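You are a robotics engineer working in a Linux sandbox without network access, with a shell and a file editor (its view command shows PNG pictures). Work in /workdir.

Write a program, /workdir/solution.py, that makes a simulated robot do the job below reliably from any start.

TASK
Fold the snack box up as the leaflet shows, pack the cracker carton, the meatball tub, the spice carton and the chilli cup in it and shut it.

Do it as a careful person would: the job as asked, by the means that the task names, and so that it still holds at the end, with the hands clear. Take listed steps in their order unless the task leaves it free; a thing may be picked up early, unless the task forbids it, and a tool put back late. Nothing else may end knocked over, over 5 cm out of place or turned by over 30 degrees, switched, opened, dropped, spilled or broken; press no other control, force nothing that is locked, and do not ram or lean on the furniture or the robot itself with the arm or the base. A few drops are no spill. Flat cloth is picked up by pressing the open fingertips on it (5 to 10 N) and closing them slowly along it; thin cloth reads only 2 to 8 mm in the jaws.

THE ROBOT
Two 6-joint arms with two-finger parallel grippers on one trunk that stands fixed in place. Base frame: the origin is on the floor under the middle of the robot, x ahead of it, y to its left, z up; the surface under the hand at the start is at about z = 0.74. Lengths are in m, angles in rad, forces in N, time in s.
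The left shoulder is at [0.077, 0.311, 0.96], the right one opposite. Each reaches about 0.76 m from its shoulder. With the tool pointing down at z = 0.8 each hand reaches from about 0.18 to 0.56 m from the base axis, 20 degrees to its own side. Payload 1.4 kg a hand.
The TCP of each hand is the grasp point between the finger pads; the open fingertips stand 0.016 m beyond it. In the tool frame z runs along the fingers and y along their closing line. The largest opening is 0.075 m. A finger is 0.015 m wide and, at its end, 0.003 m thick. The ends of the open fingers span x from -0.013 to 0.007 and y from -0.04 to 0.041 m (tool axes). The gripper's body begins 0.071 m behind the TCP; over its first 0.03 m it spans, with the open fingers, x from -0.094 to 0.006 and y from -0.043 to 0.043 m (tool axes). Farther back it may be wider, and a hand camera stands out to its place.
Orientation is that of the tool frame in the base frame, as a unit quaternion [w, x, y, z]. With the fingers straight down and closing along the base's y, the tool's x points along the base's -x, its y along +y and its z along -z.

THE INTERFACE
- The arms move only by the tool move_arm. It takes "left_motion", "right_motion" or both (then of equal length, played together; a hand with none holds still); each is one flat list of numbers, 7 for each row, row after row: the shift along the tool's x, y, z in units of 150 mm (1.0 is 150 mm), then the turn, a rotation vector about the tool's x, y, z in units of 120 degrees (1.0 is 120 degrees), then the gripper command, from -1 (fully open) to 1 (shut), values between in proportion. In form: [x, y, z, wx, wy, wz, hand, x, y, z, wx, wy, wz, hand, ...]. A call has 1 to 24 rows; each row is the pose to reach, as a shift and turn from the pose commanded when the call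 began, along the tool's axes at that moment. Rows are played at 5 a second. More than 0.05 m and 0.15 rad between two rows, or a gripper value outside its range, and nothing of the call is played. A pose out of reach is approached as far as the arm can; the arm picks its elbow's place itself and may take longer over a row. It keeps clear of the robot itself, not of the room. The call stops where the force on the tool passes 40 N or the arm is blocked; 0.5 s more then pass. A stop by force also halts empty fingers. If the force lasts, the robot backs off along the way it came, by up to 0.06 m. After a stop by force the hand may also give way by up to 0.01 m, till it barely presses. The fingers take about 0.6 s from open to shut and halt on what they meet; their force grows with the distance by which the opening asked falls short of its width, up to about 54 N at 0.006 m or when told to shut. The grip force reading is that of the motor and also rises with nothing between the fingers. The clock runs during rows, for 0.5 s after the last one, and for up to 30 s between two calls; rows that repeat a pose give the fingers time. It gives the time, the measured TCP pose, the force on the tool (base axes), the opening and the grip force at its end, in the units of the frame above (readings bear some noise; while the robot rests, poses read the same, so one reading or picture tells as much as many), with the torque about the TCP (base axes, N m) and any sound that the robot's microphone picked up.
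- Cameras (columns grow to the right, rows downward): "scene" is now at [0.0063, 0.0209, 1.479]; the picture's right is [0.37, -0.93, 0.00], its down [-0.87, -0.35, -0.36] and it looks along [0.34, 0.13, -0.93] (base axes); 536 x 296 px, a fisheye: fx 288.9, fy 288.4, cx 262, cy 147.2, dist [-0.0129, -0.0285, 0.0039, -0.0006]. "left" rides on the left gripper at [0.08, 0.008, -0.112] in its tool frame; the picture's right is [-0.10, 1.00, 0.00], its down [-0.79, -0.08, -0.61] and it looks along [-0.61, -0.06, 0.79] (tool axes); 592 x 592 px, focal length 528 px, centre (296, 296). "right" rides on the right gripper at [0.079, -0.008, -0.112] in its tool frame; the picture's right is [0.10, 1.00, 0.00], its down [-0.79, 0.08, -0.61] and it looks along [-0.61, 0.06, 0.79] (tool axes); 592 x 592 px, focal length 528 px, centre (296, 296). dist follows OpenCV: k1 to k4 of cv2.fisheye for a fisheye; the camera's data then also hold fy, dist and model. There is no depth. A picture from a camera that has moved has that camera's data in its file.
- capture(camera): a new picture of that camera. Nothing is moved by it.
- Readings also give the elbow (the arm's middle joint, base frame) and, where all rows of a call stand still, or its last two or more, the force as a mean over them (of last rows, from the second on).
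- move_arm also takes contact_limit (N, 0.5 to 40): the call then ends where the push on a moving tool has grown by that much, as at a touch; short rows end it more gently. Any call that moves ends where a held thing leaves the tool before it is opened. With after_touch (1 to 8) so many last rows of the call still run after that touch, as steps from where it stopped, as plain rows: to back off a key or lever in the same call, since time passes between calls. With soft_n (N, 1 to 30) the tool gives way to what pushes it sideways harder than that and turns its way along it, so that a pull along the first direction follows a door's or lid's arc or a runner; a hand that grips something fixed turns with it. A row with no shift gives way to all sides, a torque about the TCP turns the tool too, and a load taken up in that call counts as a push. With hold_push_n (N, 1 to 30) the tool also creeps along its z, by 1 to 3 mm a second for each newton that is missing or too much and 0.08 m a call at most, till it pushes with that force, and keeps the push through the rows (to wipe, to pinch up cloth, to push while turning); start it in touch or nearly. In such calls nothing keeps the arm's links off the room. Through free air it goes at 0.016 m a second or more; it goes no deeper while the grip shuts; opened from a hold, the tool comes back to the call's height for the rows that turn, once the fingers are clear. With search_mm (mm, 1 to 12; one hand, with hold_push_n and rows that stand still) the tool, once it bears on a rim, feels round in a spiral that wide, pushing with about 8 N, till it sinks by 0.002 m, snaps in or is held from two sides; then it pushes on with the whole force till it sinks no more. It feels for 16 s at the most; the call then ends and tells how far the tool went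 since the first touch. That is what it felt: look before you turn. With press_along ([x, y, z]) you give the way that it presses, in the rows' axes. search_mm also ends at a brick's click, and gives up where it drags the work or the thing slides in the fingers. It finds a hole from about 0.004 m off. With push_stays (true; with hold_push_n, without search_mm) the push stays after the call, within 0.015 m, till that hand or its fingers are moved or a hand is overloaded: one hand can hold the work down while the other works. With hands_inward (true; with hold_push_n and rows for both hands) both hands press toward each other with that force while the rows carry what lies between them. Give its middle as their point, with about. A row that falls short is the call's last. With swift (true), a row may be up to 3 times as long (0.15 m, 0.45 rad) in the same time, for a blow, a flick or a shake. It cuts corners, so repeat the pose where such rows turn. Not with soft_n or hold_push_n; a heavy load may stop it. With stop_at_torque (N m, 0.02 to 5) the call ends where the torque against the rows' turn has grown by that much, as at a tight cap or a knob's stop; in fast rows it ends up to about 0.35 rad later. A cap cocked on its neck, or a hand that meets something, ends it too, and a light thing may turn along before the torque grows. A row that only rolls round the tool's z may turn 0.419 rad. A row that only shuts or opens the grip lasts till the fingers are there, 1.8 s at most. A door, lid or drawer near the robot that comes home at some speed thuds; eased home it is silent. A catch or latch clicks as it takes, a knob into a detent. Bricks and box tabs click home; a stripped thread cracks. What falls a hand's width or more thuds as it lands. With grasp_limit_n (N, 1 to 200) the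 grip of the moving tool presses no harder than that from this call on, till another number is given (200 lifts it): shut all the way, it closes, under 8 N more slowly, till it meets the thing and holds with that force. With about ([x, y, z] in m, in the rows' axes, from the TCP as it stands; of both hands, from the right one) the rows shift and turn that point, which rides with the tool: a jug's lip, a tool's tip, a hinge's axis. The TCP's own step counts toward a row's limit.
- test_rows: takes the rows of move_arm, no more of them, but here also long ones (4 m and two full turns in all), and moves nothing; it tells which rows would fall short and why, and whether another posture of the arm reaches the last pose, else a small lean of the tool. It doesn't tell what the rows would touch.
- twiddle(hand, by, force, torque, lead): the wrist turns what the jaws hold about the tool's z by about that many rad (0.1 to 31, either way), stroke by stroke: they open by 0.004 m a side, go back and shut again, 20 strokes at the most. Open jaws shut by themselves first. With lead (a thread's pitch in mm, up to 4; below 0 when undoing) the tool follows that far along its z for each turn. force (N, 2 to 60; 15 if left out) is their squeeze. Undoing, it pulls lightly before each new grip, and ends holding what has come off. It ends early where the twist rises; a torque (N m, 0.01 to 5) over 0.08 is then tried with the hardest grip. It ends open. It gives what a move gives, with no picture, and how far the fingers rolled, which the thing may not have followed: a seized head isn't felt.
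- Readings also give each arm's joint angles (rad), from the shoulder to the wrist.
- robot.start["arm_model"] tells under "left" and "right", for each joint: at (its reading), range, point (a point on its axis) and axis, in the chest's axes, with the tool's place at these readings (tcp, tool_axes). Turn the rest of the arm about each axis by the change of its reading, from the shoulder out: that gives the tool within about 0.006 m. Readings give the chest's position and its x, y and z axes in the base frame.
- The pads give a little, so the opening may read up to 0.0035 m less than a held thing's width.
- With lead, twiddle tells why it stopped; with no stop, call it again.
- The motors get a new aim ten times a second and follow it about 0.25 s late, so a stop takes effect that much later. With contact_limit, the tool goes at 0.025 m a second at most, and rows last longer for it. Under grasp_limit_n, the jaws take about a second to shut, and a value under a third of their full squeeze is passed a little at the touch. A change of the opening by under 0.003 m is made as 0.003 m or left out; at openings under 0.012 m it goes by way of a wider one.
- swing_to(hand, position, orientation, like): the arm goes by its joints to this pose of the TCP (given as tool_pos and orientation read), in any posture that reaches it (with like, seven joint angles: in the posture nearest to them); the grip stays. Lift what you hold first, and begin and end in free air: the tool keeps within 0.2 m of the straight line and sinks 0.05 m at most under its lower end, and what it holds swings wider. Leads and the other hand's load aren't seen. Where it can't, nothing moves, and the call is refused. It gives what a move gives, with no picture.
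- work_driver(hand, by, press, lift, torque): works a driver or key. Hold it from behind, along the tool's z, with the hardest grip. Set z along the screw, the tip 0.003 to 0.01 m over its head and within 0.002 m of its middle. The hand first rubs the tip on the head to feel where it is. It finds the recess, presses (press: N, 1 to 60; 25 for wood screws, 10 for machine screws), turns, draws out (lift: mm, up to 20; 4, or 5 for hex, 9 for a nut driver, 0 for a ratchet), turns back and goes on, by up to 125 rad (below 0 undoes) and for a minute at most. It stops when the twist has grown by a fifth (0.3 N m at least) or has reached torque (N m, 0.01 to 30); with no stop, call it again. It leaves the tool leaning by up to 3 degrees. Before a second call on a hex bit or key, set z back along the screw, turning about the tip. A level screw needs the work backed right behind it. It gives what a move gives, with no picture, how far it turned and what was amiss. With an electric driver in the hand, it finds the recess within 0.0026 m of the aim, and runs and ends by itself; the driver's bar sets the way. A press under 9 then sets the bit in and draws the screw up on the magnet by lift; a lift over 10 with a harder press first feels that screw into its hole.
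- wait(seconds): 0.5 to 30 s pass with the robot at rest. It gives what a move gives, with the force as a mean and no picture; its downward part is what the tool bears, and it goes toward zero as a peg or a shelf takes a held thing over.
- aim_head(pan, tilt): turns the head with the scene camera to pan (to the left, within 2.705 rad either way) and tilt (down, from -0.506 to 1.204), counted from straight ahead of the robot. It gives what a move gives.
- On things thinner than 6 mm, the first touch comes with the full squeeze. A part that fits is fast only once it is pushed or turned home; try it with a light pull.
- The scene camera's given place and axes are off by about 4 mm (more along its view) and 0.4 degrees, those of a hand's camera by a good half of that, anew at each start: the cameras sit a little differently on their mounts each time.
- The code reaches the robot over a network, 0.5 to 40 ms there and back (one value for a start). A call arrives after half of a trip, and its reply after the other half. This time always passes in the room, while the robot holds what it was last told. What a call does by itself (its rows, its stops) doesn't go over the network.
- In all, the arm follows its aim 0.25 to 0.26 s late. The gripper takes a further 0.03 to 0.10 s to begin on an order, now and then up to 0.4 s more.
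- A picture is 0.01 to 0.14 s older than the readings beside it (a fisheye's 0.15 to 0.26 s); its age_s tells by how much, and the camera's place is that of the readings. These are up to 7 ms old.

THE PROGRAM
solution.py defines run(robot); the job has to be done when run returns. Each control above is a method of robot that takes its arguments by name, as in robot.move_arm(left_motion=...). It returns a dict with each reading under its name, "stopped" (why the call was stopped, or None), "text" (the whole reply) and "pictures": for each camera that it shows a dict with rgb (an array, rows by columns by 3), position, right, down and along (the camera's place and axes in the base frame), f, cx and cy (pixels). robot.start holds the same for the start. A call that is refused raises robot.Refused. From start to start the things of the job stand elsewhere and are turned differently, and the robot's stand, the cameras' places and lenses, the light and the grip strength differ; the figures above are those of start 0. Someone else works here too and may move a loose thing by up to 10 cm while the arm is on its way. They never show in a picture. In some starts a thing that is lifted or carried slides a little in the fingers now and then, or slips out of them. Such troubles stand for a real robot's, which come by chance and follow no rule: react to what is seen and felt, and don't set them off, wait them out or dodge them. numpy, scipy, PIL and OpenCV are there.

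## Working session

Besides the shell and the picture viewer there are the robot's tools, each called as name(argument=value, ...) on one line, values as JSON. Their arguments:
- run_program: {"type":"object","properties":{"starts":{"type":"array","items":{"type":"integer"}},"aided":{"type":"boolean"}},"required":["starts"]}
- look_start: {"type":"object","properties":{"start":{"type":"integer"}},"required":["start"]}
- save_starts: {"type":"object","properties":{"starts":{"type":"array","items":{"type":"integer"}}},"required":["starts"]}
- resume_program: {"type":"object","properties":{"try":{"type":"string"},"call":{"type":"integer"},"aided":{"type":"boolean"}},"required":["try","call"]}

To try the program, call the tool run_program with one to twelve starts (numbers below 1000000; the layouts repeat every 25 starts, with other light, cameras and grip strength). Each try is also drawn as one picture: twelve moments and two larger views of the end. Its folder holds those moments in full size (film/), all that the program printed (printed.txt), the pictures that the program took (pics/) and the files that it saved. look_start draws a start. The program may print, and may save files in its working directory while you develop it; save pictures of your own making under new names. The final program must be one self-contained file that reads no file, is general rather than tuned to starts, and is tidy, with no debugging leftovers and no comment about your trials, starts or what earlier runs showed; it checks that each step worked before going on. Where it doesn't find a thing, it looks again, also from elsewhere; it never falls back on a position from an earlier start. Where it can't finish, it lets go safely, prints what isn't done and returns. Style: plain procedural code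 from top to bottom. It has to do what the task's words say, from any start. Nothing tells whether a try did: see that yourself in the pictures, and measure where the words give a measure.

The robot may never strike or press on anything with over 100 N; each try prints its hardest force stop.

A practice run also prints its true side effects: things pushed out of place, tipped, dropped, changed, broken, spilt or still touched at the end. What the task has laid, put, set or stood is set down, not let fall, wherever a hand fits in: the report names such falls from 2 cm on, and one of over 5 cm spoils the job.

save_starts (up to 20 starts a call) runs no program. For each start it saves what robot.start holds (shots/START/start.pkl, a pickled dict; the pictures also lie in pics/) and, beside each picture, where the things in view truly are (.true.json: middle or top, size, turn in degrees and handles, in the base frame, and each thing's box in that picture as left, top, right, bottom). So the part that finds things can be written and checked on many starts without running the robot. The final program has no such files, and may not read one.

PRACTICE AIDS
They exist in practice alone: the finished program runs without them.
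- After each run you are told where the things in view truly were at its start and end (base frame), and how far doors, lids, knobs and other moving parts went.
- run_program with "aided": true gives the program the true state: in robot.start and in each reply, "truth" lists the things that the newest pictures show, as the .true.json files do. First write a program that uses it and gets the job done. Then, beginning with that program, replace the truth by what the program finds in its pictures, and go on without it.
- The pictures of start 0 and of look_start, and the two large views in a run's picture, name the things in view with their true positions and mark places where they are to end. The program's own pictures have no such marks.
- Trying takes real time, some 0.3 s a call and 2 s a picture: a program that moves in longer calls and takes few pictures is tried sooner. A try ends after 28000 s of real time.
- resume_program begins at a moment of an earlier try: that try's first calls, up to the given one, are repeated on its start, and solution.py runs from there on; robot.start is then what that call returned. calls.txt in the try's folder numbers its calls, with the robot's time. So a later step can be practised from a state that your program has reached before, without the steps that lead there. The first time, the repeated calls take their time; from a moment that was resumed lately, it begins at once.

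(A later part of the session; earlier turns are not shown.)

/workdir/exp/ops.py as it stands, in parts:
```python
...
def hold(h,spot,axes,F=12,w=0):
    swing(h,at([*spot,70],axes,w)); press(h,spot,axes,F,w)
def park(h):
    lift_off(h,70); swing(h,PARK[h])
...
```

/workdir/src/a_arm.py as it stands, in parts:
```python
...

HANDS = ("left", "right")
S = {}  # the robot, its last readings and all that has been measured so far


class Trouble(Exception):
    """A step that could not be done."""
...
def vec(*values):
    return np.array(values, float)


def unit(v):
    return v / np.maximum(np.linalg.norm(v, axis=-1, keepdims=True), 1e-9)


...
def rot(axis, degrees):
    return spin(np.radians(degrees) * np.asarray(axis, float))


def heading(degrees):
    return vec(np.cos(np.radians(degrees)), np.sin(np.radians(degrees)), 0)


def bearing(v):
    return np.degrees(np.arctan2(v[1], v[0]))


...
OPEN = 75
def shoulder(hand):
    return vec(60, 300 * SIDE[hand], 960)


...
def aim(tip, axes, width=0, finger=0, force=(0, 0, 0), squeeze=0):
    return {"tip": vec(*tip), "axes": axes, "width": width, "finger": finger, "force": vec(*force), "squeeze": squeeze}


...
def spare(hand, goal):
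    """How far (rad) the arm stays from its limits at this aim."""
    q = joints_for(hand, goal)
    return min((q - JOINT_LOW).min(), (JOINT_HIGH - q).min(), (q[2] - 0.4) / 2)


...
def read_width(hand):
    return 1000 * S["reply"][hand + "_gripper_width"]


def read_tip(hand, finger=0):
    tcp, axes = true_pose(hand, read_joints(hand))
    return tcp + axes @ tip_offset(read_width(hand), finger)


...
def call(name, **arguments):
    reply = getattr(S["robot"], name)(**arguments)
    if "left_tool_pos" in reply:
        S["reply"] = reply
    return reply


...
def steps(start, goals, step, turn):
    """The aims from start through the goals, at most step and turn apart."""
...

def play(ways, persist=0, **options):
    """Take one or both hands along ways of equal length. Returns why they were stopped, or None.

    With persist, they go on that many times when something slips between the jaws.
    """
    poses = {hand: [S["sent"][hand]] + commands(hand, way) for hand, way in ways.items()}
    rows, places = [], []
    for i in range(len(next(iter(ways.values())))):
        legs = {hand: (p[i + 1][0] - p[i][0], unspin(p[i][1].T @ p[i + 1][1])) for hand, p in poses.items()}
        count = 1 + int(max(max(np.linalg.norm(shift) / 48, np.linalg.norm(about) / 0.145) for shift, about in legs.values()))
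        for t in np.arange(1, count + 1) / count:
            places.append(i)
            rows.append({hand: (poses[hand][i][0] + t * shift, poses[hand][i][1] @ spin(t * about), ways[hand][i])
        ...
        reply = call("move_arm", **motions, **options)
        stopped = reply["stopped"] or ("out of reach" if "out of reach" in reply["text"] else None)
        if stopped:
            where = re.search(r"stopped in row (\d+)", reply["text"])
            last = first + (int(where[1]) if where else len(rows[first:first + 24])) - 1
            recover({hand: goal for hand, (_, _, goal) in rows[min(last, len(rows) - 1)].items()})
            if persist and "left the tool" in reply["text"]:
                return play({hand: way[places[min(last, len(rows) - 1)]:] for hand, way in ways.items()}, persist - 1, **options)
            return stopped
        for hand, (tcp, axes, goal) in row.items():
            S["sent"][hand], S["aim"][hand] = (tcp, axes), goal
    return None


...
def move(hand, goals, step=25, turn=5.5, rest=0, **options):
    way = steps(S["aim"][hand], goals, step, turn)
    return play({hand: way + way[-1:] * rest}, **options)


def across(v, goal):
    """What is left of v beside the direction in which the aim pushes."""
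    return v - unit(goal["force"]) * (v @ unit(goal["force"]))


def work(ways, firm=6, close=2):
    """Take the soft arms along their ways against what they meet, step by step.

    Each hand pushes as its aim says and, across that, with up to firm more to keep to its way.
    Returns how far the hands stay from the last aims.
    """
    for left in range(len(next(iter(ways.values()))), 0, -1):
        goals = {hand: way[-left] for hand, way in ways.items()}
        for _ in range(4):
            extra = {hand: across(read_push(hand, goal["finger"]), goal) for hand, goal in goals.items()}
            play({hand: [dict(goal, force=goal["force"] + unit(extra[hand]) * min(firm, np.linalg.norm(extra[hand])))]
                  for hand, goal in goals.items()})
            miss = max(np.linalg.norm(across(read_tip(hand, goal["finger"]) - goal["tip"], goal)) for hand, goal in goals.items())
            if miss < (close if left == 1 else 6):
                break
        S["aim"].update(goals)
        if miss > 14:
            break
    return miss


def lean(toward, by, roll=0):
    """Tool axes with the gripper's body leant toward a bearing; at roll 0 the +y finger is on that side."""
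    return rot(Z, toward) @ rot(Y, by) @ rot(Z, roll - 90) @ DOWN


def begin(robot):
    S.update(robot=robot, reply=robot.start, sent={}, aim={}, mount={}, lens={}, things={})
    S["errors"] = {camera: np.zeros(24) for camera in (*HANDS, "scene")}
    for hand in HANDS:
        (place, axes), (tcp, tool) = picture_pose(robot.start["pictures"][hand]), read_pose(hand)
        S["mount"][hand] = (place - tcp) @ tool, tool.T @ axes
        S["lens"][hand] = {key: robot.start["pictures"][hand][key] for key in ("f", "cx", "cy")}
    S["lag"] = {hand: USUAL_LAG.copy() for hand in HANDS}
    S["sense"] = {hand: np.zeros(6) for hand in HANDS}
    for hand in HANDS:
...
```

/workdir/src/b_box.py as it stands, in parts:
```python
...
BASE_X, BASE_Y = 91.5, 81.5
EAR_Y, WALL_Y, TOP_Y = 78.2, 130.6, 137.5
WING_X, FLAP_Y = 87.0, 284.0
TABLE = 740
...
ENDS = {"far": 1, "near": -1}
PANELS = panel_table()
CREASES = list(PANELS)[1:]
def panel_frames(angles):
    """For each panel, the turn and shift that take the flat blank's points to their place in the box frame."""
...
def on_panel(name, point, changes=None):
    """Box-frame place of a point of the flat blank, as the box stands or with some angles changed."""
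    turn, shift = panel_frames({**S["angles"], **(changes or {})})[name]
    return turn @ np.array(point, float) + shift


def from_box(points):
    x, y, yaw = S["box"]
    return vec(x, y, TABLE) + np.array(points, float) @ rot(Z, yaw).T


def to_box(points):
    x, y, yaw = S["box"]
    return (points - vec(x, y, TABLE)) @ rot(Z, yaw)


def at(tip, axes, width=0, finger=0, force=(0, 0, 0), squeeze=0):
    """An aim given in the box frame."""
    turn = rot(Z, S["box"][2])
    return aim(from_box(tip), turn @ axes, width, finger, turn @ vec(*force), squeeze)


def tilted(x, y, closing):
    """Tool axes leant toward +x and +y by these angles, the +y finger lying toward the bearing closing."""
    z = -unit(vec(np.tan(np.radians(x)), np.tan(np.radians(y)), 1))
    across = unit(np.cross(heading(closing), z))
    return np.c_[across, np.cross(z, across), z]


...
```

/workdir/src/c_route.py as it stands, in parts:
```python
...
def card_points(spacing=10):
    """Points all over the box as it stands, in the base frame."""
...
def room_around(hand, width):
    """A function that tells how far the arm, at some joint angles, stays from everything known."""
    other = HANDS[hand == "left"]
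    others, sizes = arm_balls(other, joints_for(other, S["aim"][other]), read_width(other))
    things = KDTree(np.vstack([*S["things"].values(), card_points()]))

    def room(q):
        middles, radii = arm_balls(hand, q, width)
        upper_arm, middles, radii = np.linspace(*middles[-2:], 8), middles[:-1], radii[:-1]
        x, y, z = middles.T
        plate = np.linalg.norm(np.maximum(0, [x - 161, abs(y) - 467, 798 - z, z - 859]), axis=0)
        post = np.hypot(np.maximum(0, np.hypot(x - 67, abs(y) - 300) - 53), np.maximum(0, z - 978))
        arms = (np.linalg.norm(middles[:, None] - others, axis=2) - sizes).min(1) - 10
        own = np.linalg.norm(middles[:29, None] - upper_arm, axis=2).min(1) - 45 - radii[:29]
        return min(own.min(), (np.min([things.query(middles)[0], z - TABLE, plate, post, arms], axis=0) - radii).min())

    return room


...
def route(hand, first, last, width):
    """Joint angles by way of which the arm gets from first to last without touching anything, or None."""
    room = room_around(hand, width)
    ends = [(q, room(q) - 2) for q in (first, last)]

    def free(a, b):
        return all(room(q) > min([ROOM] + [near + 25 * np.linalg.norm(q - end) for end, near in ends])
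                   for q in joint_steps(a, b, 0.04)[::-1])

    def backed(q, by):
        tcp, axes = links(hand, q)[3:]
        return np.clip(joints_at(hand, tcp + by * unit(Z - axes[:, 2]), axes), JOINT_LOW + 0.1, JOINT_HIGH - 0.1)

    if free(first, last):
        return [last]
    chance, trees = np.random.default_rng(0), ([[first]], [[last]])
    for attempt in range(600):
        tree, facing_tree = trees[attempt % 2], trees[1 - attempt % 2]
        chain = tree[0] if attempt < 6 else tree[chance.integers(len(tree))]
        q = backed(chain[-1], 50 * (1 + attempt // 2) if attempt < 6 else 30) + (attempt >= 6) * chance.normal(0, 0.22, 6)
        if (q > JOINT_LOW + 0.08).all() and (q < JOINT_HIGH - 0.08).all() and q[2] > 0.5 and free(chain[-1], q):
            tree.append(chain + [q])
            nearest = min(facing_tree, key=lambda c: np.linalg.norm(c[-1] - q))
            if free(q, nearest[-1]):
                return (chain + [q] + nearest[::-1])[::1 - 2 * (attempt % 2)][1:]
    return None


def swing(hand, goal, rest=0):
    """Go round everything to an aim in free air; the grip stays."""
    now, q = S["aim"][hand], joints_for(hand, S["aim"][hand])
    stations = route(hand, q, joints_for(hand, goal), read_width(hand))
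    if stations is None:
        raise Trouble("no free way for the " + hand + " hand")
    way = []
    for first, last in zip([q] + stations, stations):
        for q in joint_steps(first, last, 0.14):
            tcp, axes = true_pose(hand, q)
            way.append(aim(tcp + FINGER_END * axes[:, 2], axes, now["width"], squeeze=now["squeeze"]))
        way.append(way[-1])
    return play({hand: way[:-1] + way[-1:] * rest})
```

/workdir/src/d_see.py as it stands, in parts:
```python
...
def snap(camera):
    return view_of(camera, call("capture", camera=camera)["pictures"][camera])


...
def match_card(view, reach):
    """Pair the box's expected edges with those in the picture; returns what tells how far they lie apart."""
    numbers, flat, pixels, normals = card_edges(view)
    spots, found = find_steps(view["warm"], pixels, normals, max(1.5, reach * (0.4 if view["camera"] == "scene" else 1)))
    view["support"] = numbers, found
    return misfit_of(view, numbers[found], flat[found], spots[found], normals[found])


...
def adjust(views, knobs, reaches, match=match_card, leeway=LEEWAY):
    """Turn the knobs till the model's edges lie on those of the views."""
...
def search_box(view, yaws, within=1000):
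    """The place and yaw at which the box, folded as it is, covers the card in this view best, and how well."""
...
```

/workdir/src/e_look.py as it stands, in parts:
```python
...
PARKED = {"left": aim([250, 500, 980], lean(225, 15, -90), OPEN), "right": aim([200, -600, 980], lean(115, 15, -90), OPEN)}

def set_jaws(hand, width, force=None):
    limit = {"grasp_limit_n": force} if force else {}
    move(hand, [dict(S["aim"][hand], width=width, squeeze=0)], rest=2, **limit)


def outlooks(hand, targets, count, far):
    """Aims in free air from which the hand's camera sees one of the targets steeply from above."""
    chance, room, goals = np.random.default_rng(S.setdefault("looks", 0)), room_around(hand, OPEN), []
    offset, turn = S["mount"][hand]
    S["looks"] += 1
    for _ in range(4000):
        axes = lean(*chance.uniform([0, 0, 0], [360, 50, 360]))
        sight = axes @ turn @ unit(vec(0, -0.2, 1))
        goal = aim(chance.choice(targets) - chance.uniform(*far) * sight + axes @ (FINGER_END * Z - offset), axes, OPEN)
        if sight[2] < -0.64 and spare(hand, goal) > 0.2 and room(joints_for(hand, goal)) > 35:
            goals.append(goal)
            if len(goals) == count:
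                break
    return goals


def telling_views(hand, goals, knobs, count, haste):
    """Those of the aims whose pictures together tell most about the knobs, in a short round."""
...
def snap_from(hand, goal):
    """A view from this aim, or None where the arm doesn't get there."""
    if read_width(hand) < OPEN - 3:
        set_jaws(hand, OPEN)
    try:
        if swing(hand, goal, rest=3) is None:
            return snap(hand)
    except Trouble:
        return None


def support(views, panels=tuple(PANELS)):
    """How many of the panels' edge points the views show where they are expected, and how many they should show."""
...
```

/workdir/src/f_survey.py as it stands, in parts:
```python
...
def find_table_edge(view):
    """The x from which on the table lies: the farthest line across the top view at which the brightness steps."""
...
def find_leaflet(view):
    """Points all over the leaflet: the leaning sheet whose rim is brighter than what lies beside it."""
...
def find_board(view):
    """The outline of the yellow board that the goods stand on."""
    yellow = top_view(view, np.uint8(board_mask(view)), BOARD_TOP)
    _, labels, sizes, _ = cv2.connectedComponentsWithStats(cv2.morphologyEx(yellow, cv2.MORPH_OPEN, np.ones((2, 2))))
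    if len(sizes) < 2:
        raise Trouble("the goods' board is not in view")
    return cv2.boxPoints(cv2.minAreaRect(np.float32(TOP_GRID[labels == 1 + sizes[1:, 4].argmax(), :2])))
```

```bash
cd /workdir && python3 - <<'E'
import re
p='src/a_arm.py'; s=open(p).read()
s=s.replace('''def play(ways, persist=0, **options):
    """Take one or both hands along ways of equal length. Returns why they were stopped, or None.

    With persist, they go on that many times when something slips between the jaws.
    """''','''def play(ways, persist=3, **options):
    """Take one or both hands along ways of equal length; up to persist times they go on after a slip in the jaws."""''')
s=s.replace('''            return stopped
        for hand, (tcp, axes, goal) in row.items():
            S["sent"][hand], S["aim"][hand] = (tcp, axes), goal
    return None
''','''            raise Trouble("the " + " or ".join(ways) + " arm stopped: " + stopped)
        for hand, (tcp, axes, goal) in row.items():
            S["sent"][hand], S["aim"][hand] = (tcp, axes), goal
''')
s=s.replace('''    return play({hand: way + way[-1:] * rest}, **options)
''','''    play({hand: way + way[-1:] * rest}, **options)


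def set_jaws(hand, width):
    move(hand, [dict(S["aim"][hand], width=width, squeeze=0)], rest=2)


def backed(goal, by, **changes):
    """The aim drawn back along the fingers."""
    return dict(goal, tip=goal["tip"] - by * goal["axes"][:, 2], **changes)
''')
s=s.replace('''        if miss > 14:
            break
    return miss
''','''        if miss > 14:
            raise Trouble("something is in the " + " or ".join(ways) + " hand's way")


def shove(hand, goals, most, close=4, brace=0):
    """Push along each aim's force, harder till the fingertip gets there; the other hand braces with a share of it."""
    need, holding = np.linalg.norm(goals[0]["force"]), S["aim"][OTHER[hand]]
    for goal in goals:
        along = unit(goal["force"])
        for _ in range(4):
            play({hand: [dict(goal, force=need * along)],
                  OTHER[hand]: [dict(holding, force=holding["force"] - brace * need * along * [1, 1, 0])]})
            miss = (goal["tip"] - read_tip(hand, goal["finger"])) @ along
            need = np.clip(need + 0.2 * miss, 0.01, most)
            if miss < close:
                break
        if miss > 14:
            raise Trouble("what the " + hand + " hand pushes does not give way")
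''')
s=s.replace('''    Each hand pushes as its aim says and, across that, with up to firm more to keep to its way.
    Returns how far the hands stay from the last aims.
''','''    Each hand pushes as its aim says and, across that, with up to firm more to keep to its way.
''')
s=s.replace('''HANDS = ("left", "right")
''','''HANDS = ("left", "right")
OTHER = {"left": "right", "right": "left"}
''')
open(p,'w').write(s)

p='src/b_box.py'; s=open(p).read()
i=s.index('def tilted(')
s=s[:i]+'''def moved(goal, by, **changes):
    """The aim shifted in the box frame."""
    return dict(goal, tip=goal["tip"] + rot(Z, S["box"][2]) @ vec(*by), **changes)


def tilted(x, y):
    """Tool axes leant toward +x and +y by these angles, the jaws closing along y."""
    along = -unit(vec(np.tan(np.radians(x)), np.tan(np.radians(y)), 1))
    return facing(along, np.cross(along, unit(np.cross(Y, along))))


def facing(along, closing):
    """Tool axes from the direction of the fingers and that of the +y finger."""
    return np.c_[np.cross(closing, along), closing, along]


def pinching(grip, changes=None, width=2, force=(0, 0, 0)):
    """The aim that has the jaws round a panel; at the card's own width they pinch it.

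    grip: the panel and, on the flat blank, the fingertips' place, their bearing and whether the +y finger is on top.
    """
    name, point, pointing, upper = grip
    turn, shift = panel_frames({**S["angles"], **(changes or {})})[name]
    return at(turn @ vec(*point, 1) + shift, turn @ facing(heading(pointing), upper * Z), width, 0, force, 4 * (width == 2))
'''
open(p,'w').write(s)

p='src/c_route.py'; s=open(p).read()
s=s.replace('other = HANDS[hand == "left"]','other = OTHER[hand]').replace('def backed(q, by)','def raised(q, by)').replace('q = backed(chain','q = raised(chain')
s=s.replace('    return play({hand: way[:-1]','    play({hand: way[:-1]')
open(p,'w').write(s)

p='src/e_look.py'; s=open(p).read()
i=s.index('def set_jaws'); j=s.index('def outlooks')
s=s[:i]+'''def park():
    for hand in HANDS:
        if np.linalg.norm(S["aim"][hand]["tip"] - PARKED[hand]["tip"]) > 5:
            swing(hand, PARKED[hand])


'''+s[j:]
s=s.replace('''    try:
        if swing(hand, goal, rest=3) is None:
            return snap(hand)
    except Trouble:
        return None
''','''    try:
        swing(hand, goal, rest=3)
    except Trouble:
        return None
    return snap(hand)
''')
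s+='''

def agreement(views, panels=tuple(PANELS)):
    found, expected = support(views, panels)
    return found - 0.4 * expected


def place_knobs():
    return [(S["box"], i, S["box"][i], spread) for i, spread in enumerate((15, 15, 8))]


def angle_knobs(doubtful):
    return [(S["angles"], name, S["angles"][name], 30 if name in doubtful else 4) for name in CREASES]


def find_box(folds):
    """Park the arms and find the box in the scene picture; it is folded in one of these ways."""
    park()
    view, was, results = snap("scene"), S["box"], []
    for angles in folds:
        S["box"], S["angles"] = was, dict(angles)
        S["box"] = search_box(view, was[2] + np.arange(-45, 46, 3), 250)[0]
        adjust([view], place_knobs(), (8, 4))
        results.append((agreement([view]), S["box"], S["angles"]))
    _, S["box"], S["angles"] = max(results, key=lambda result: result[0])
    return view


def scan(views, name, doubt):
    """Give the panel that angle at which its edges agree best with the views."""
    usual, results = S["angles"][name], []
    for angle in usual + np.arange(-3 * doubt, 3 * doubt + 1, 1.5 if name == "lid" else 3):
        if -12 < angle < 180:
            S["angles"][name] = angle
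            results.append((agreement(views, [name]) - ((angle - usual) / doubt)**2, angle))
    S["angles"][name] = max(results, default=(0, usual))[1]


def fit_box(views, doubtful):
    """Fit the box's place and angles to the views. Tells whether they bear the result out."""
    adjust(views, place_knobs(), (16, 10, 6))
    for name in CREASES:
        scan(views, name, 60 if name in doubtful else 4)
    adjust(views, place_knobs() + angle_knobs(doubtful), (6, 4, 3))
    seen = [support(views, panels) for panels in [PANELS] + [[name] for name in doubtful]]
    return all(found > max(6, 0.55 * expected) for found, expected in seen)


def measure(views, doubtful, hands):
    """Add views from these hands, one after the other, till they tell how the box stands."""
    for hand in hands:
        goals = outlooks(hand, card_points(), 30, (230, 360))
        more = [snap_from(hand, goal) for goal in telling_views(hand, goals, place_knobs() + angle_knobs(doubtful), 2, 0.7)]
        views += [view for view in more if view]
        if any(more) and fit_box(views, doubtful):
            return
        swing(hand, PARKED[hand])
    raise Trouble("the pictures do not show how the box stands")


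def look(before=None):
    """Measure where the box stands and how it is folded; before holds the angles that it had before the last step."""
    doubtful = [name for name in before or () if before[name] != S["angles"][name]]
    measure([find_box([S["angles"]] + [before] * bool(doubtful))], doubtful, ("right", "left", "right", "left"))
'''
open(p,'w').write(s)
E
cat >> src/f_survey.py <<'E'


def survey():
    """With the arms out of the way, find the blank, the leaflet, the board and the table's edge."""
    S["box"], S["angles"] = vec(400, -200, 0), dict.fromkeys(CREASES, 0.0)
    park()
    for pan, tilt in ((0, 1.12), (-0.25, 1.18), (0.25, 1.05)):
        call("aim_head", pan=pan, tilt=tilt)
        view = snap("scene")
        S["box"], cover = search_box(view, range(-180, 180, 3))
        if cover > 0.7:
            adjust([view], place_knobs(), (8, 4))
            S["edge"], S["board"] = find_table_edge(view), find_board(view)
            S["things"] = {"leaflet": find_leaflet(view), "board": board_points(35)}
            return
    raise Trouble("the flat box is not in view")
E
python3 - <<'E'
p='/workdir/src/f_survey.py'; s=open(p).read()
s=s.replace('''def survey():''','''def board_points(height):
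    a, b, c, d = np.c_[S["board"], [TABLE + height] * 4]
    return np.linspace(np.linspace(a, b, 25), np.linspace(d, c, 25), 25).reshape(-1, 3)


def survey():''')
open(p,'w').write(s)
E
cat > src/g_hold.py <<'E'


# ------------------------------------------------------------------ holding and shifting the box


def arrive(hand, goal):
    """Come through free air to an aim by the box, and see from there that the box is still where it was."""
    if abs(read_width(hand) - goal["width"]) > 4:
        set_jaws(hand, goal["width"])
    swing(hand, goal, rest=2)
    if S["calibrated"]:
        view = snap(hand)
        adjust([view], [], (12, 7), leeway=(3, 0.005))
        match_card(view, 6)
        if view["support"][1].sum() < 0.3 * (len(view["support"][1]) - 30):
            raise Trouble("the box is not where it was")


def press(hand, spot, axes, force):
    """Come down on a spot of the box lightly with the shut fingers, then bear on it."""
    goal = at(spot, axes)
    arrive(hand, moved(goal, 45 * Z))
    move(hand, [moved(goal, 15 * Z)])
    move(hand, [moved(goal, -Z), dict(goal, force=-force * Z)], step=6)


def reaching(hand, spot, toward, by, roll=0):
    """Tool axes for a spot of the box, leant by at least so much, and by more where the arm's reach needs it."""
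    for angle in range(by, 50, 3):
        if spare(hand, at(spot, lean(toward, angle, roll))) > 0.15:
            break
    return lean(toward, angle, roll)


def hold_front(x):
    """The left hand holds the box down by its flat front wall."""
    press("left", (x, 95, 2), reaching("left", (x, 95, 2), 115, 30), 12)


def hold_wall_top(x=0, by=35, force=12):
    press("left", (x, 77, 53), tilted(-12, by), force)


def hold_wall():
    """The left hand grips the rolled front wall and bears down on it."""
    goal = at((5, 78, 28), tilted(-28, 0), 35)
    arrive("left", moved(goal, 60 * Z))
    move("left", [goal, dict(goal, width=15)])
    move("left", [dict(goal, width=9, squeeze=9)], rest=3, grasp_limit_n=25)
    move("left", [dict(goal, width=9, squeeze=9, force=-8 * Z)])


def let_go(hand):
    """Take the load off a hand where it stands, open what it grips and draw it back."""
    goal, width = S["aim"][hand], read_width(hand)
    here = aim(read_tip(hand), goal["axes"], width)
    if goal["force"].any():
        move(hand, [dict(here, width=goal["width"], squeeze=goal["squeeze"])], step=15)
    if goal["squeeze"] or S["reply"][hand + "_grasp_force"] > 3:
        here = dict(here, width=min(OPEN, width + 20))
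        move(hand, [here], rest=2)
    move(hand, [moved(backed(here, 3), 3 * Z), moved(backed(here, 25), 25 * Z)], step=15)


def ways_with_box(hands, place):
    """The ways along which these hands go with the box to a new place; the box is then taken to be there."""
    first, turn = S["box"], rot(Z, -S["box"][2])
    held = {hand: dict(S["aim"][hand], tip=to_box(S["aim"][hand]["tip"]), axes=turn @ S["aim"][hand]["axes"]) for hand in hands}
    ways = {hand: [] for hand in hands}
    for S["box"] in np.linspace(first, place, 3 + int(np.linalg.norm((place - first) * [1, 1, 4]) / 10)):
        for hand, goal in held.items():
            ways[hand].append(at(**goal))
    return ways


def stands_at(place):
    return (abs(S["box"] - place) < (12, 15, 5)).all()


def slide(place):
    """Slide the flat blank under both hands; where the left one doesn't reach it, the right one draws it nearer."""
    front, back = (0, 160, 2), (0, -200, 2)
    toward = bearing(to_box(shoulder("left")) - front)
    if spare("left", at(front, reaching("left", front, toward, 25))) > 0.1:
        press("right", back, reaching("right", back, bearing(to_box(shoulder("right")) - back), 10), 9)
        press("left", front, reaching("left", front, toward, 25), 9)
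        hands = HANDS
    else:
        press("right", (0, -40, 2), reaching("right", (0, -40, 2), bearing(to_box(shoulder("right"))), 10), 9)
        hands, place = ["right"], vec(*place[:2], S["box"][2])
    work(ways_with_box(hands, place), close=4)
    for hand in hands:
        let_go(hand)


def side_grip(end, y=0, leaning=0, height=25):
    s = ENDS[end]
    return end + " side", (s * (90.5 + height), y), 90 + s * (90 + leaning), -s


def take(grip, force, room=45, opening=30):
    """Pinch a panel with the right hand."""
    arrive("right", backed(pinching(grip, width=opening), room))
    close_on(grip, force, opening)


def close_on(grip, force, opening=30):
    move("right", [pinching(grip, width=opening)], step=20)
    move("right", [pinching(grip)], rest=3, grasp_limit_n=force)
    if read_width("right") > 6:
        raise Trouble("the jaws did not close on the " + grip[0])


def carry(place):
    """Move the box by one of its upright sides."""
    grips = [side_grip(end, 10, height=30) for end in ENDS if S["angles"][end + " side"] > 60]
    shift = np.r_[place[:2] - S["box"][:2], 0]
    take(max(grips, key=lambda grip: min(spare("right", moved(pinching(grip), t * shift)) for t in (0, 1))), 20)
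    play(ways_with_box(["right"], place))
    let_go("right")
E
cat > src/h_fold.py <<'E'


# ------------------------------------------------------------------ folding


def lift_side(end):
    """Hook the back ear between the fingertips, edge to edge, and tip it up; its side comes along."""
    s, y = ENDS[end], -104

    def hooked(tip, tilt, width, finger, down=0.0, squeeze=0):
        return at(tip, lean(0, -s * tilt), width, finger, (0, 0, -down), squeeze)

    arrive("right", hooked((s * 145, y, 60), -4, 66, s))
    hold_front(20 + 20 * s)
    move("right", [hooked((s * 145, y, 22), -4, 66, s)], rest=2, grasp_limit_n=7.5)
    move("right", [hooked((s * 145, y, 1), -4, 66, s), hooked((s * 145, y, 0), -4, 66, s, 3)], step=7)
    floor = to_box(read_tip("right", s))[2]
    work({"right": [at((s * 138, y, floor), lean(0, 4 * s), 66, s, (-2 * s, 0, -2))]}, firm=3, close=3)
    outer = vec(*to_box(read_tip("right", s))[:2], floor)
    closing = zip(np.r_[np.arange(66, 42, -2.5), 43.5, 43.5, 43.5], [-3.5, -2.7, -1.9, -1, 0] + [1] * 8, [2, 5, 9] + [12] * 10)
    play({"right": [hooked(outer, -4, 66, s, 3, 66)] + [hooked(outer + [-s * width, 0, 2], tilt, width, -s, down, width)
                                                       for width, tilt, down in closing]})
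    inner = vec(*to_box(read_tip("right", s))[:2], floor) - 43 * s * X
    for _ in range(4):
        if read_width("right") > 41:
            move("right", [hooked(inner, 1, 43, -s, 9, 43)], step=4, rest=2, grasp_limit_n=22)
        if read_width("right") < 43.5:
            break
    if not 41 < read_width("right") < 44:
        raise Trouble("the fingertips did not catch the " + end + " side")
    inner = vec(*to_box(read_tip("right", -s))[:2], floor + 1)
    move("right", [hooked(inner, 6, 43, -s, 12, 43)], turn=3)
    for tilt, down in ((12, 8), (25, 2), (40, 2), (48, 2)):
        move("right", [hooked(inner + tilt / 12 * Z, tilt, 43, -s, down, 43)], turn=4)
    inner, up = to_box(read_tip("right", -s)), -lean(0, -s * 48)[:, 2]
    move("right", [hooked(inner + Z, 48, 43, -s, 0, 43)], rest=1)
    move("right", [hooked(inner + out * up + rise * Z, tilt, width, -s)
                   for out, rise, tilt, width in ((2, 0, 48, 48), (10, 0, 45, 50), (20, 8, 36, 50), (20, 45, 10, 50))], step=10)
    S["angles"][end + " side"] = 20
    let_go("left")


def raise_side(end):
    """Shut the jaws on the lifted side, which stands it up; then turn it far inward and press its crease."""
    s, name, y, deep = ENDS[end], end + " side", -55, 15
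    now = S["angles"][name]
    upright = max(68, now)
    axes = lean(0, s * (90 - upright))

    def round_edge(angle, width=0, aside=0, back=0, down=0.0):
        tip = on_panel(name, (s * 140.4, y, 0), {name: angle}) + (deep - back) * axes[:, 2] + aside * s * axes[:, 1]
        slant = np.radians(upright - angle)
        return at(tip, axes, width + deep * np.tan(slant) + 2 / np.cos(slant), s, (0, 0, -down), 3 * (width == 0))

    def on_face(angle, tool, width=2, push=(0, 0)):
        tip = on_panel(name, (s * (140.4 - deep), y, 0), {name: angle})
        return at(tip, lean(0, s * (90 - tool)), width, s, push[0] * rot(Y, s * push[1]) @ -Z, 5 * (width == 2))

    arrive("right", round_edge(now, 25, 8, 45))
    hold_front(20 + 20 * s)
    move("right", [round_edge(now, 25, 8), round_edge(now, 8, 1)], step=10, rest=1, grasp_limit_n=50)
    play({"right": [round_edge(angle, down=1.5) for angle in np.linspace(now, upright, 9)]})
    move("right", [on_face(upright, upright, push=(2, 0))], rest=1)
    move("right", [on_face(angle, angle, push=(2, 0)) for angle in np.linspace(upright, 130, 7)[1:]])
    move("right", [on_face(130, 130, 2, (7, 30)), on_face(132, 132, 22, (10, 30)), on_face(135, 105, 25, (11, 27)),
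                   on_face(146, 100, 25, (16, 20))], rest=1)
    move("right", [on_face(135, 100, 25, (5, 25)), on_face(115, 95, 30), on_face(85, 90, 35)], step=8)
    S["angles"][name] = 80
    move("right", [moved(S["aim"]["right"], 40 * Z)])
    let_go("left")


def crease(grip, peak, hold, giving=None):
    """Pinch a panel, turn it about its crease up to the peak and ease it back; other panels give by so many degrees."""
    name, now, rest = grip[0], dict(S["angles"]), 0.55 * peak - 3

    def turned(angle, width=2):
        share = np.clip((angle - 60) / (peak - 60), 0, 1)
        return pinching(grip, {name: angle, **{other: now[other] + share * by for other, by in (giving or {}).items()}}, width)

    arrive("right", backed(turned(now[name], 35), 45))
    hold()
    close_on(grip, 40, 35)
    move("right", [turned(angle) for angle in np.r_[np.linspace(now[name], peak, 16), np.linspace(peak, rest, 8)]], turn=8)
    S["angles"][name] = rest
    move("right", [turned(rest, 25)], rest=1)
    move("right", [backed(turned(rest, 25), 40)], step=20)
    let_go("left")


def flatten(name, spot, along, slant, flip, hold):
    """Set the jaws across the V of a panel and its parent and shut them, so that the crease keeps a right angle.

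    spot lies on the crease, and the fingers point along it, slanted toward the V's opening.
    """
    parent, hinge, out, outline = PANELS[name]
    out, length, now = vec(*out, 0), max((vec(*outline) - hinge) @ out), S["angles"][name]
    turn, shift = panel_frames(S["angles"])[parent]

    def astride(angle, extra=0, force=0, back=0):
        gape = np.radians(180 - angle)
        low, high = -31 * out, (length if length < 45 else 31) * (Z * np.sin(gape) - out * np.cos(gape))
        split = max(np.arctan2((high - low) @ out, (high - low) @ Z), gape / 4)
        closing, opening = out * np.sin(split) + Z * np.cos(split), Z * np.sin(split) - out * np.cos(split)
        deep = max(low @ opening, high @ opening) + 5
        first, last = -deep * np.tan(split) - 1.2, min(length, deep / np.cos(gape - split)) * np.sin(gape - split) + 1.2
        tip = vec(*spot, 1) + (deep - 6) * opening + (first + last) / 2 * closing + back * (-opening if slant else -along)
        axes = facing(along * np.cos(np.radians(slant)) + opening * np.sin(np.radians(slant)), flip * np.cross(along, opening))
        return at(turn @ tip + shift, turn @ axes, min(OPEN, last - first + extra), 0, -force * turn @ out)

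    arrive("right", astride(now, 20, back=55))
    hold()
    move("right", [astride(now, 12)], grasp_limit_n=45)
    play({"right": [astride(angle, force=1.8) for angle in np.r_[np.arange(now, 174, 6), [174] * 3]]})
    play({"right": [astride(angle) for angle in (160, 145, 130, 115, 100)] + [astride(88, 15)] * 2})
    S["angles"][name] = 92
    move("right", [astride(88, 15, back=55)])
    let_go("left")


def turn_front_ear(end):
    s, side = ENDS[end], end + " side"
    spot = (-70 * s, 170, 2)
    axes = reaching("left", spot, 120, 42, -90) if s > 0 else reaching("left", spot, 90, 42)
    crease((end + " front ear", (s * 122, 123), 90 + 90 * s, -1), 152, lambda: press("left", spot, axes, 12),
           {side: max(0, 88 - S["angles"][side])})


def raise_front_wall():
    """The right hand tips the box, the left fingers slip under the inner wall's edge and push the front wall up."""
    grip = side_grip("far", -50, -22)
    take(grip, 40)
    held, pivot, tipping = S["aim"]["right"], from_box([0, -324, 0]), rot(rot(Z, S["box"][2]) @ X, 4.5)
    move("right", [dict(held, tip=pivot + tipping @ (held["tip"] - pivot) + 6 * Z, axes=tipping @ held["axes"])], step=10)
    set_jaws("left", 0)
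    swing("left", at((0, 212, 60), tilted(-30, 42)))
    move("left", [at((0, y, z), tilted(-30, 42)) for y, z in ((205, 15), (200, 3), (168, 3))], step=10)
    move("right", [held, pinching(grip, {"far side": 86}, force=-14 * Z)], step=10)
    for y, z, by in ((164, 18, 42), (151, 35, 42), (131, 55, 40), (113, 68, 36), (95, 74, 33), (75, 76, 30)):
        way = steps(S["aim"]["left"], [at((0, y, z), tilted(-30, by))], 14, 8)
        work({"left": way, "right": [S["aim"]["right"]] * len(way)}, close=4)
    S["angles"]["front wall"] = 90


def roll_front_wall():
    """Stand the front wall up and roll the inner wall over the ears, down into the box."""
    raise_front_wall()
    grip, place = side_grip("far", -50, -22), station("roll")
    if place[1] > S["box"][1] + 10:
        move("right", [pinching(grip, {"far side": 88}, force=-2 * Z)], step=10)
        play(ways_with_box(HANDS, vec(S["box"][0], place[1], S["box"][2])))
    move("right", [pinching(grip, {"far side": 89}, force=-16 * Z)], step=10)

    def rolling(angle, by, width, force):
        folds = {"front wall": 90, "wall top": min(90, 0.85 * angle), "inner wall": angle - min(90, 0.85 * angle)}
        tip = on_panel("inner wall", (0, 174, -1.5), folds)
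        return at(tip, tilted(-30, by), width, -1, force * (on_panel("inner wall", (0, 174, -0.5), folds) - tip))

    move("left", [rolling(15, 28, 0, 2)])
    for stage in ([(28, 28, 5, 3), (45, 22, 25, 3)], [(60, 16, 45, 5), (75, 10, 55, 5)], [(90, 5, 55, 6)], [(105, 0, 50, 4)]):
        shove("left", [rolling(*values) for values in stage], 12)
    S["angles"].update({"wall top": 85, "inner wall": 90})
    for z, width in ((36, 44), (28, 39), (22, 35), (17, 30)):
        shove("left", [at((0, 83 - width, z), tilted(-30, 0), width, -1, -6 * Z)], 15, close=2)
    for width in (22, 15):
        move("left", [at((0, 83, 16), tilted(-30, 0), width, 1, -3 * Z)], step=5, rest=1, grasp_limit_n=12)
    move("left", [at((0, 83, 18), tilted(-30, 0), 9, 1, -2 * Z, 9)], rest=5)
    move("left", [at((0, 78, 20), tilted(-30, 0), 22)], rest=2)
    move("left", [at((0, 78, 75), tilted(-30, 0), 22)])
    press_wall_home()
    let_go("right")


def press_wall_home():
    """Press on the rolled wall's top, which sends its tabs into their slots."""
    set_jaws("left", 0)
    for force in (2, 5, 8, 12, 16):
        move("left", [at((0, 75, 52), tilted(-20, 10), force=-force * Z)], step=6)
        S["clicks"] += S["reply"]["text"].count("click")
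    let_go("left")


def turn_back_ear(end):
    s = ENDS[end]
    crease((end + " back ear", (s * 122, -121), 90 + 90 * s, 1), 150, hold_wall_top)


def flatten_back_ear(end):
    s = ENDS[end]
    flatten(end + " back ear", (s * 120.5, -EAR_Y), -s * X, 0, 1, hold_wall_top)


def raise_back_wall():
    """Pitch the box up about its back crease; the table holds the back wall down."""
    take(side_grip("far", -45, 37, 27), 55, room=60, opening=25)
    held, pivot, axis = S["aim"]["right"], from_box([0, -BASE_Y, 1]), rot(Z, S["box"][2]) @ X

    def pitched(angle, down):
        return dict(held, tip=pivot + rot(axis, angle) @ (held["tip"] - pivot), axes=rot(axis, angle) @ held["axes"], force=-down * Z)

    move("right", [pitched(angle, min(5, angle / 12)) for angle in np.r_[6:91:6, 83:54:-7]])
    move("right", [pitched(angle, 0) for angle in np.linspace(50, 0, 8)])
    S["angles"].update({"back wall": 27, "lid": 4})
    let_go("right")


def raise_lid():
    """Pinch the flap, stand the lid upright and push down along it, which creases it at the back wall."""
    grip, wall, lid = ("flap", (0, -308), 34, 1), S["angles"]["back wall"], S["angles"]["lid"]

    def standing(wall_angle, slope, force=(0, 0, 0), width=2):
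        return pinching(grip, {"back wall": wall_angle, "lid": slope - wall_angle}, width, force)

    take(grip, 40, room=55, opening=50)
    move("right", [standing(*angles) for angles in np.linspace((wall, wall + lid), (50, 90), 9)[1:]])
    move("right", [standing(angle, 90, -down * Z) for angle, down in ((30, 3), (10, 6), (0, 8))])
    move("right", [standing(0, slope, (0, 0.1 * (97 - slope), -8.5)) for slope in (105, 120)])
    move("right", [standing(0, 90, -6 * Z), standing(10, 90, -3 * Z), standing(25, 88)])
    S["angles"].update({"back wall": 23, "lid": 43})
    move("right", [standing(25, 88, width=30)], rest=1)
    move("right", [backed(standing(25, 88, width=30), 45)], step=20)


def turn_wing(end):
    s = ENDS[end]
    crease((end + " wing", (s * 116, -248), 90 if s > 0 else 62, 1), 112, hold_wall)


def flatten_wing(end):
    s = ENDS[end]
    flatten(end + " wing", (s * WING_X, -246), Y, 25, s, hold_wall)


def turn_flap():
    crease(("flap", (0, -308), 54, 1), 118, lambda: hold_wall_top(10, 50, 16), {"lid": -10, "back wall": -13})
E
grep -h "wing_flat(\|wing_turn(" runs/0[78]*/solution.py | grep -v "^def" | sort | uniq | cut -c1-200
```

```text
        wing_flat(1,0,1); mark('far flat'); swing(h,PARK[h]); wall_move((vec(410,-190,740),-5))
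        wing_turn(-1,-10,1,140); mark('near turned'); wing_flat(-1,25,-1); mark('near flat')
        wing_turn(-1,-15,1,130); mark('near turned'); wing_flat(-1,25,-1); mark('near flat')
        wing_turn(-1,28,1,115); mark('near turned'); wing_flat(-1,25,-1); mark('near flat')
        wing_turn(1,0,1,108); mark('far turned'); wing_flat(1,0,1); mark('far flat')
```

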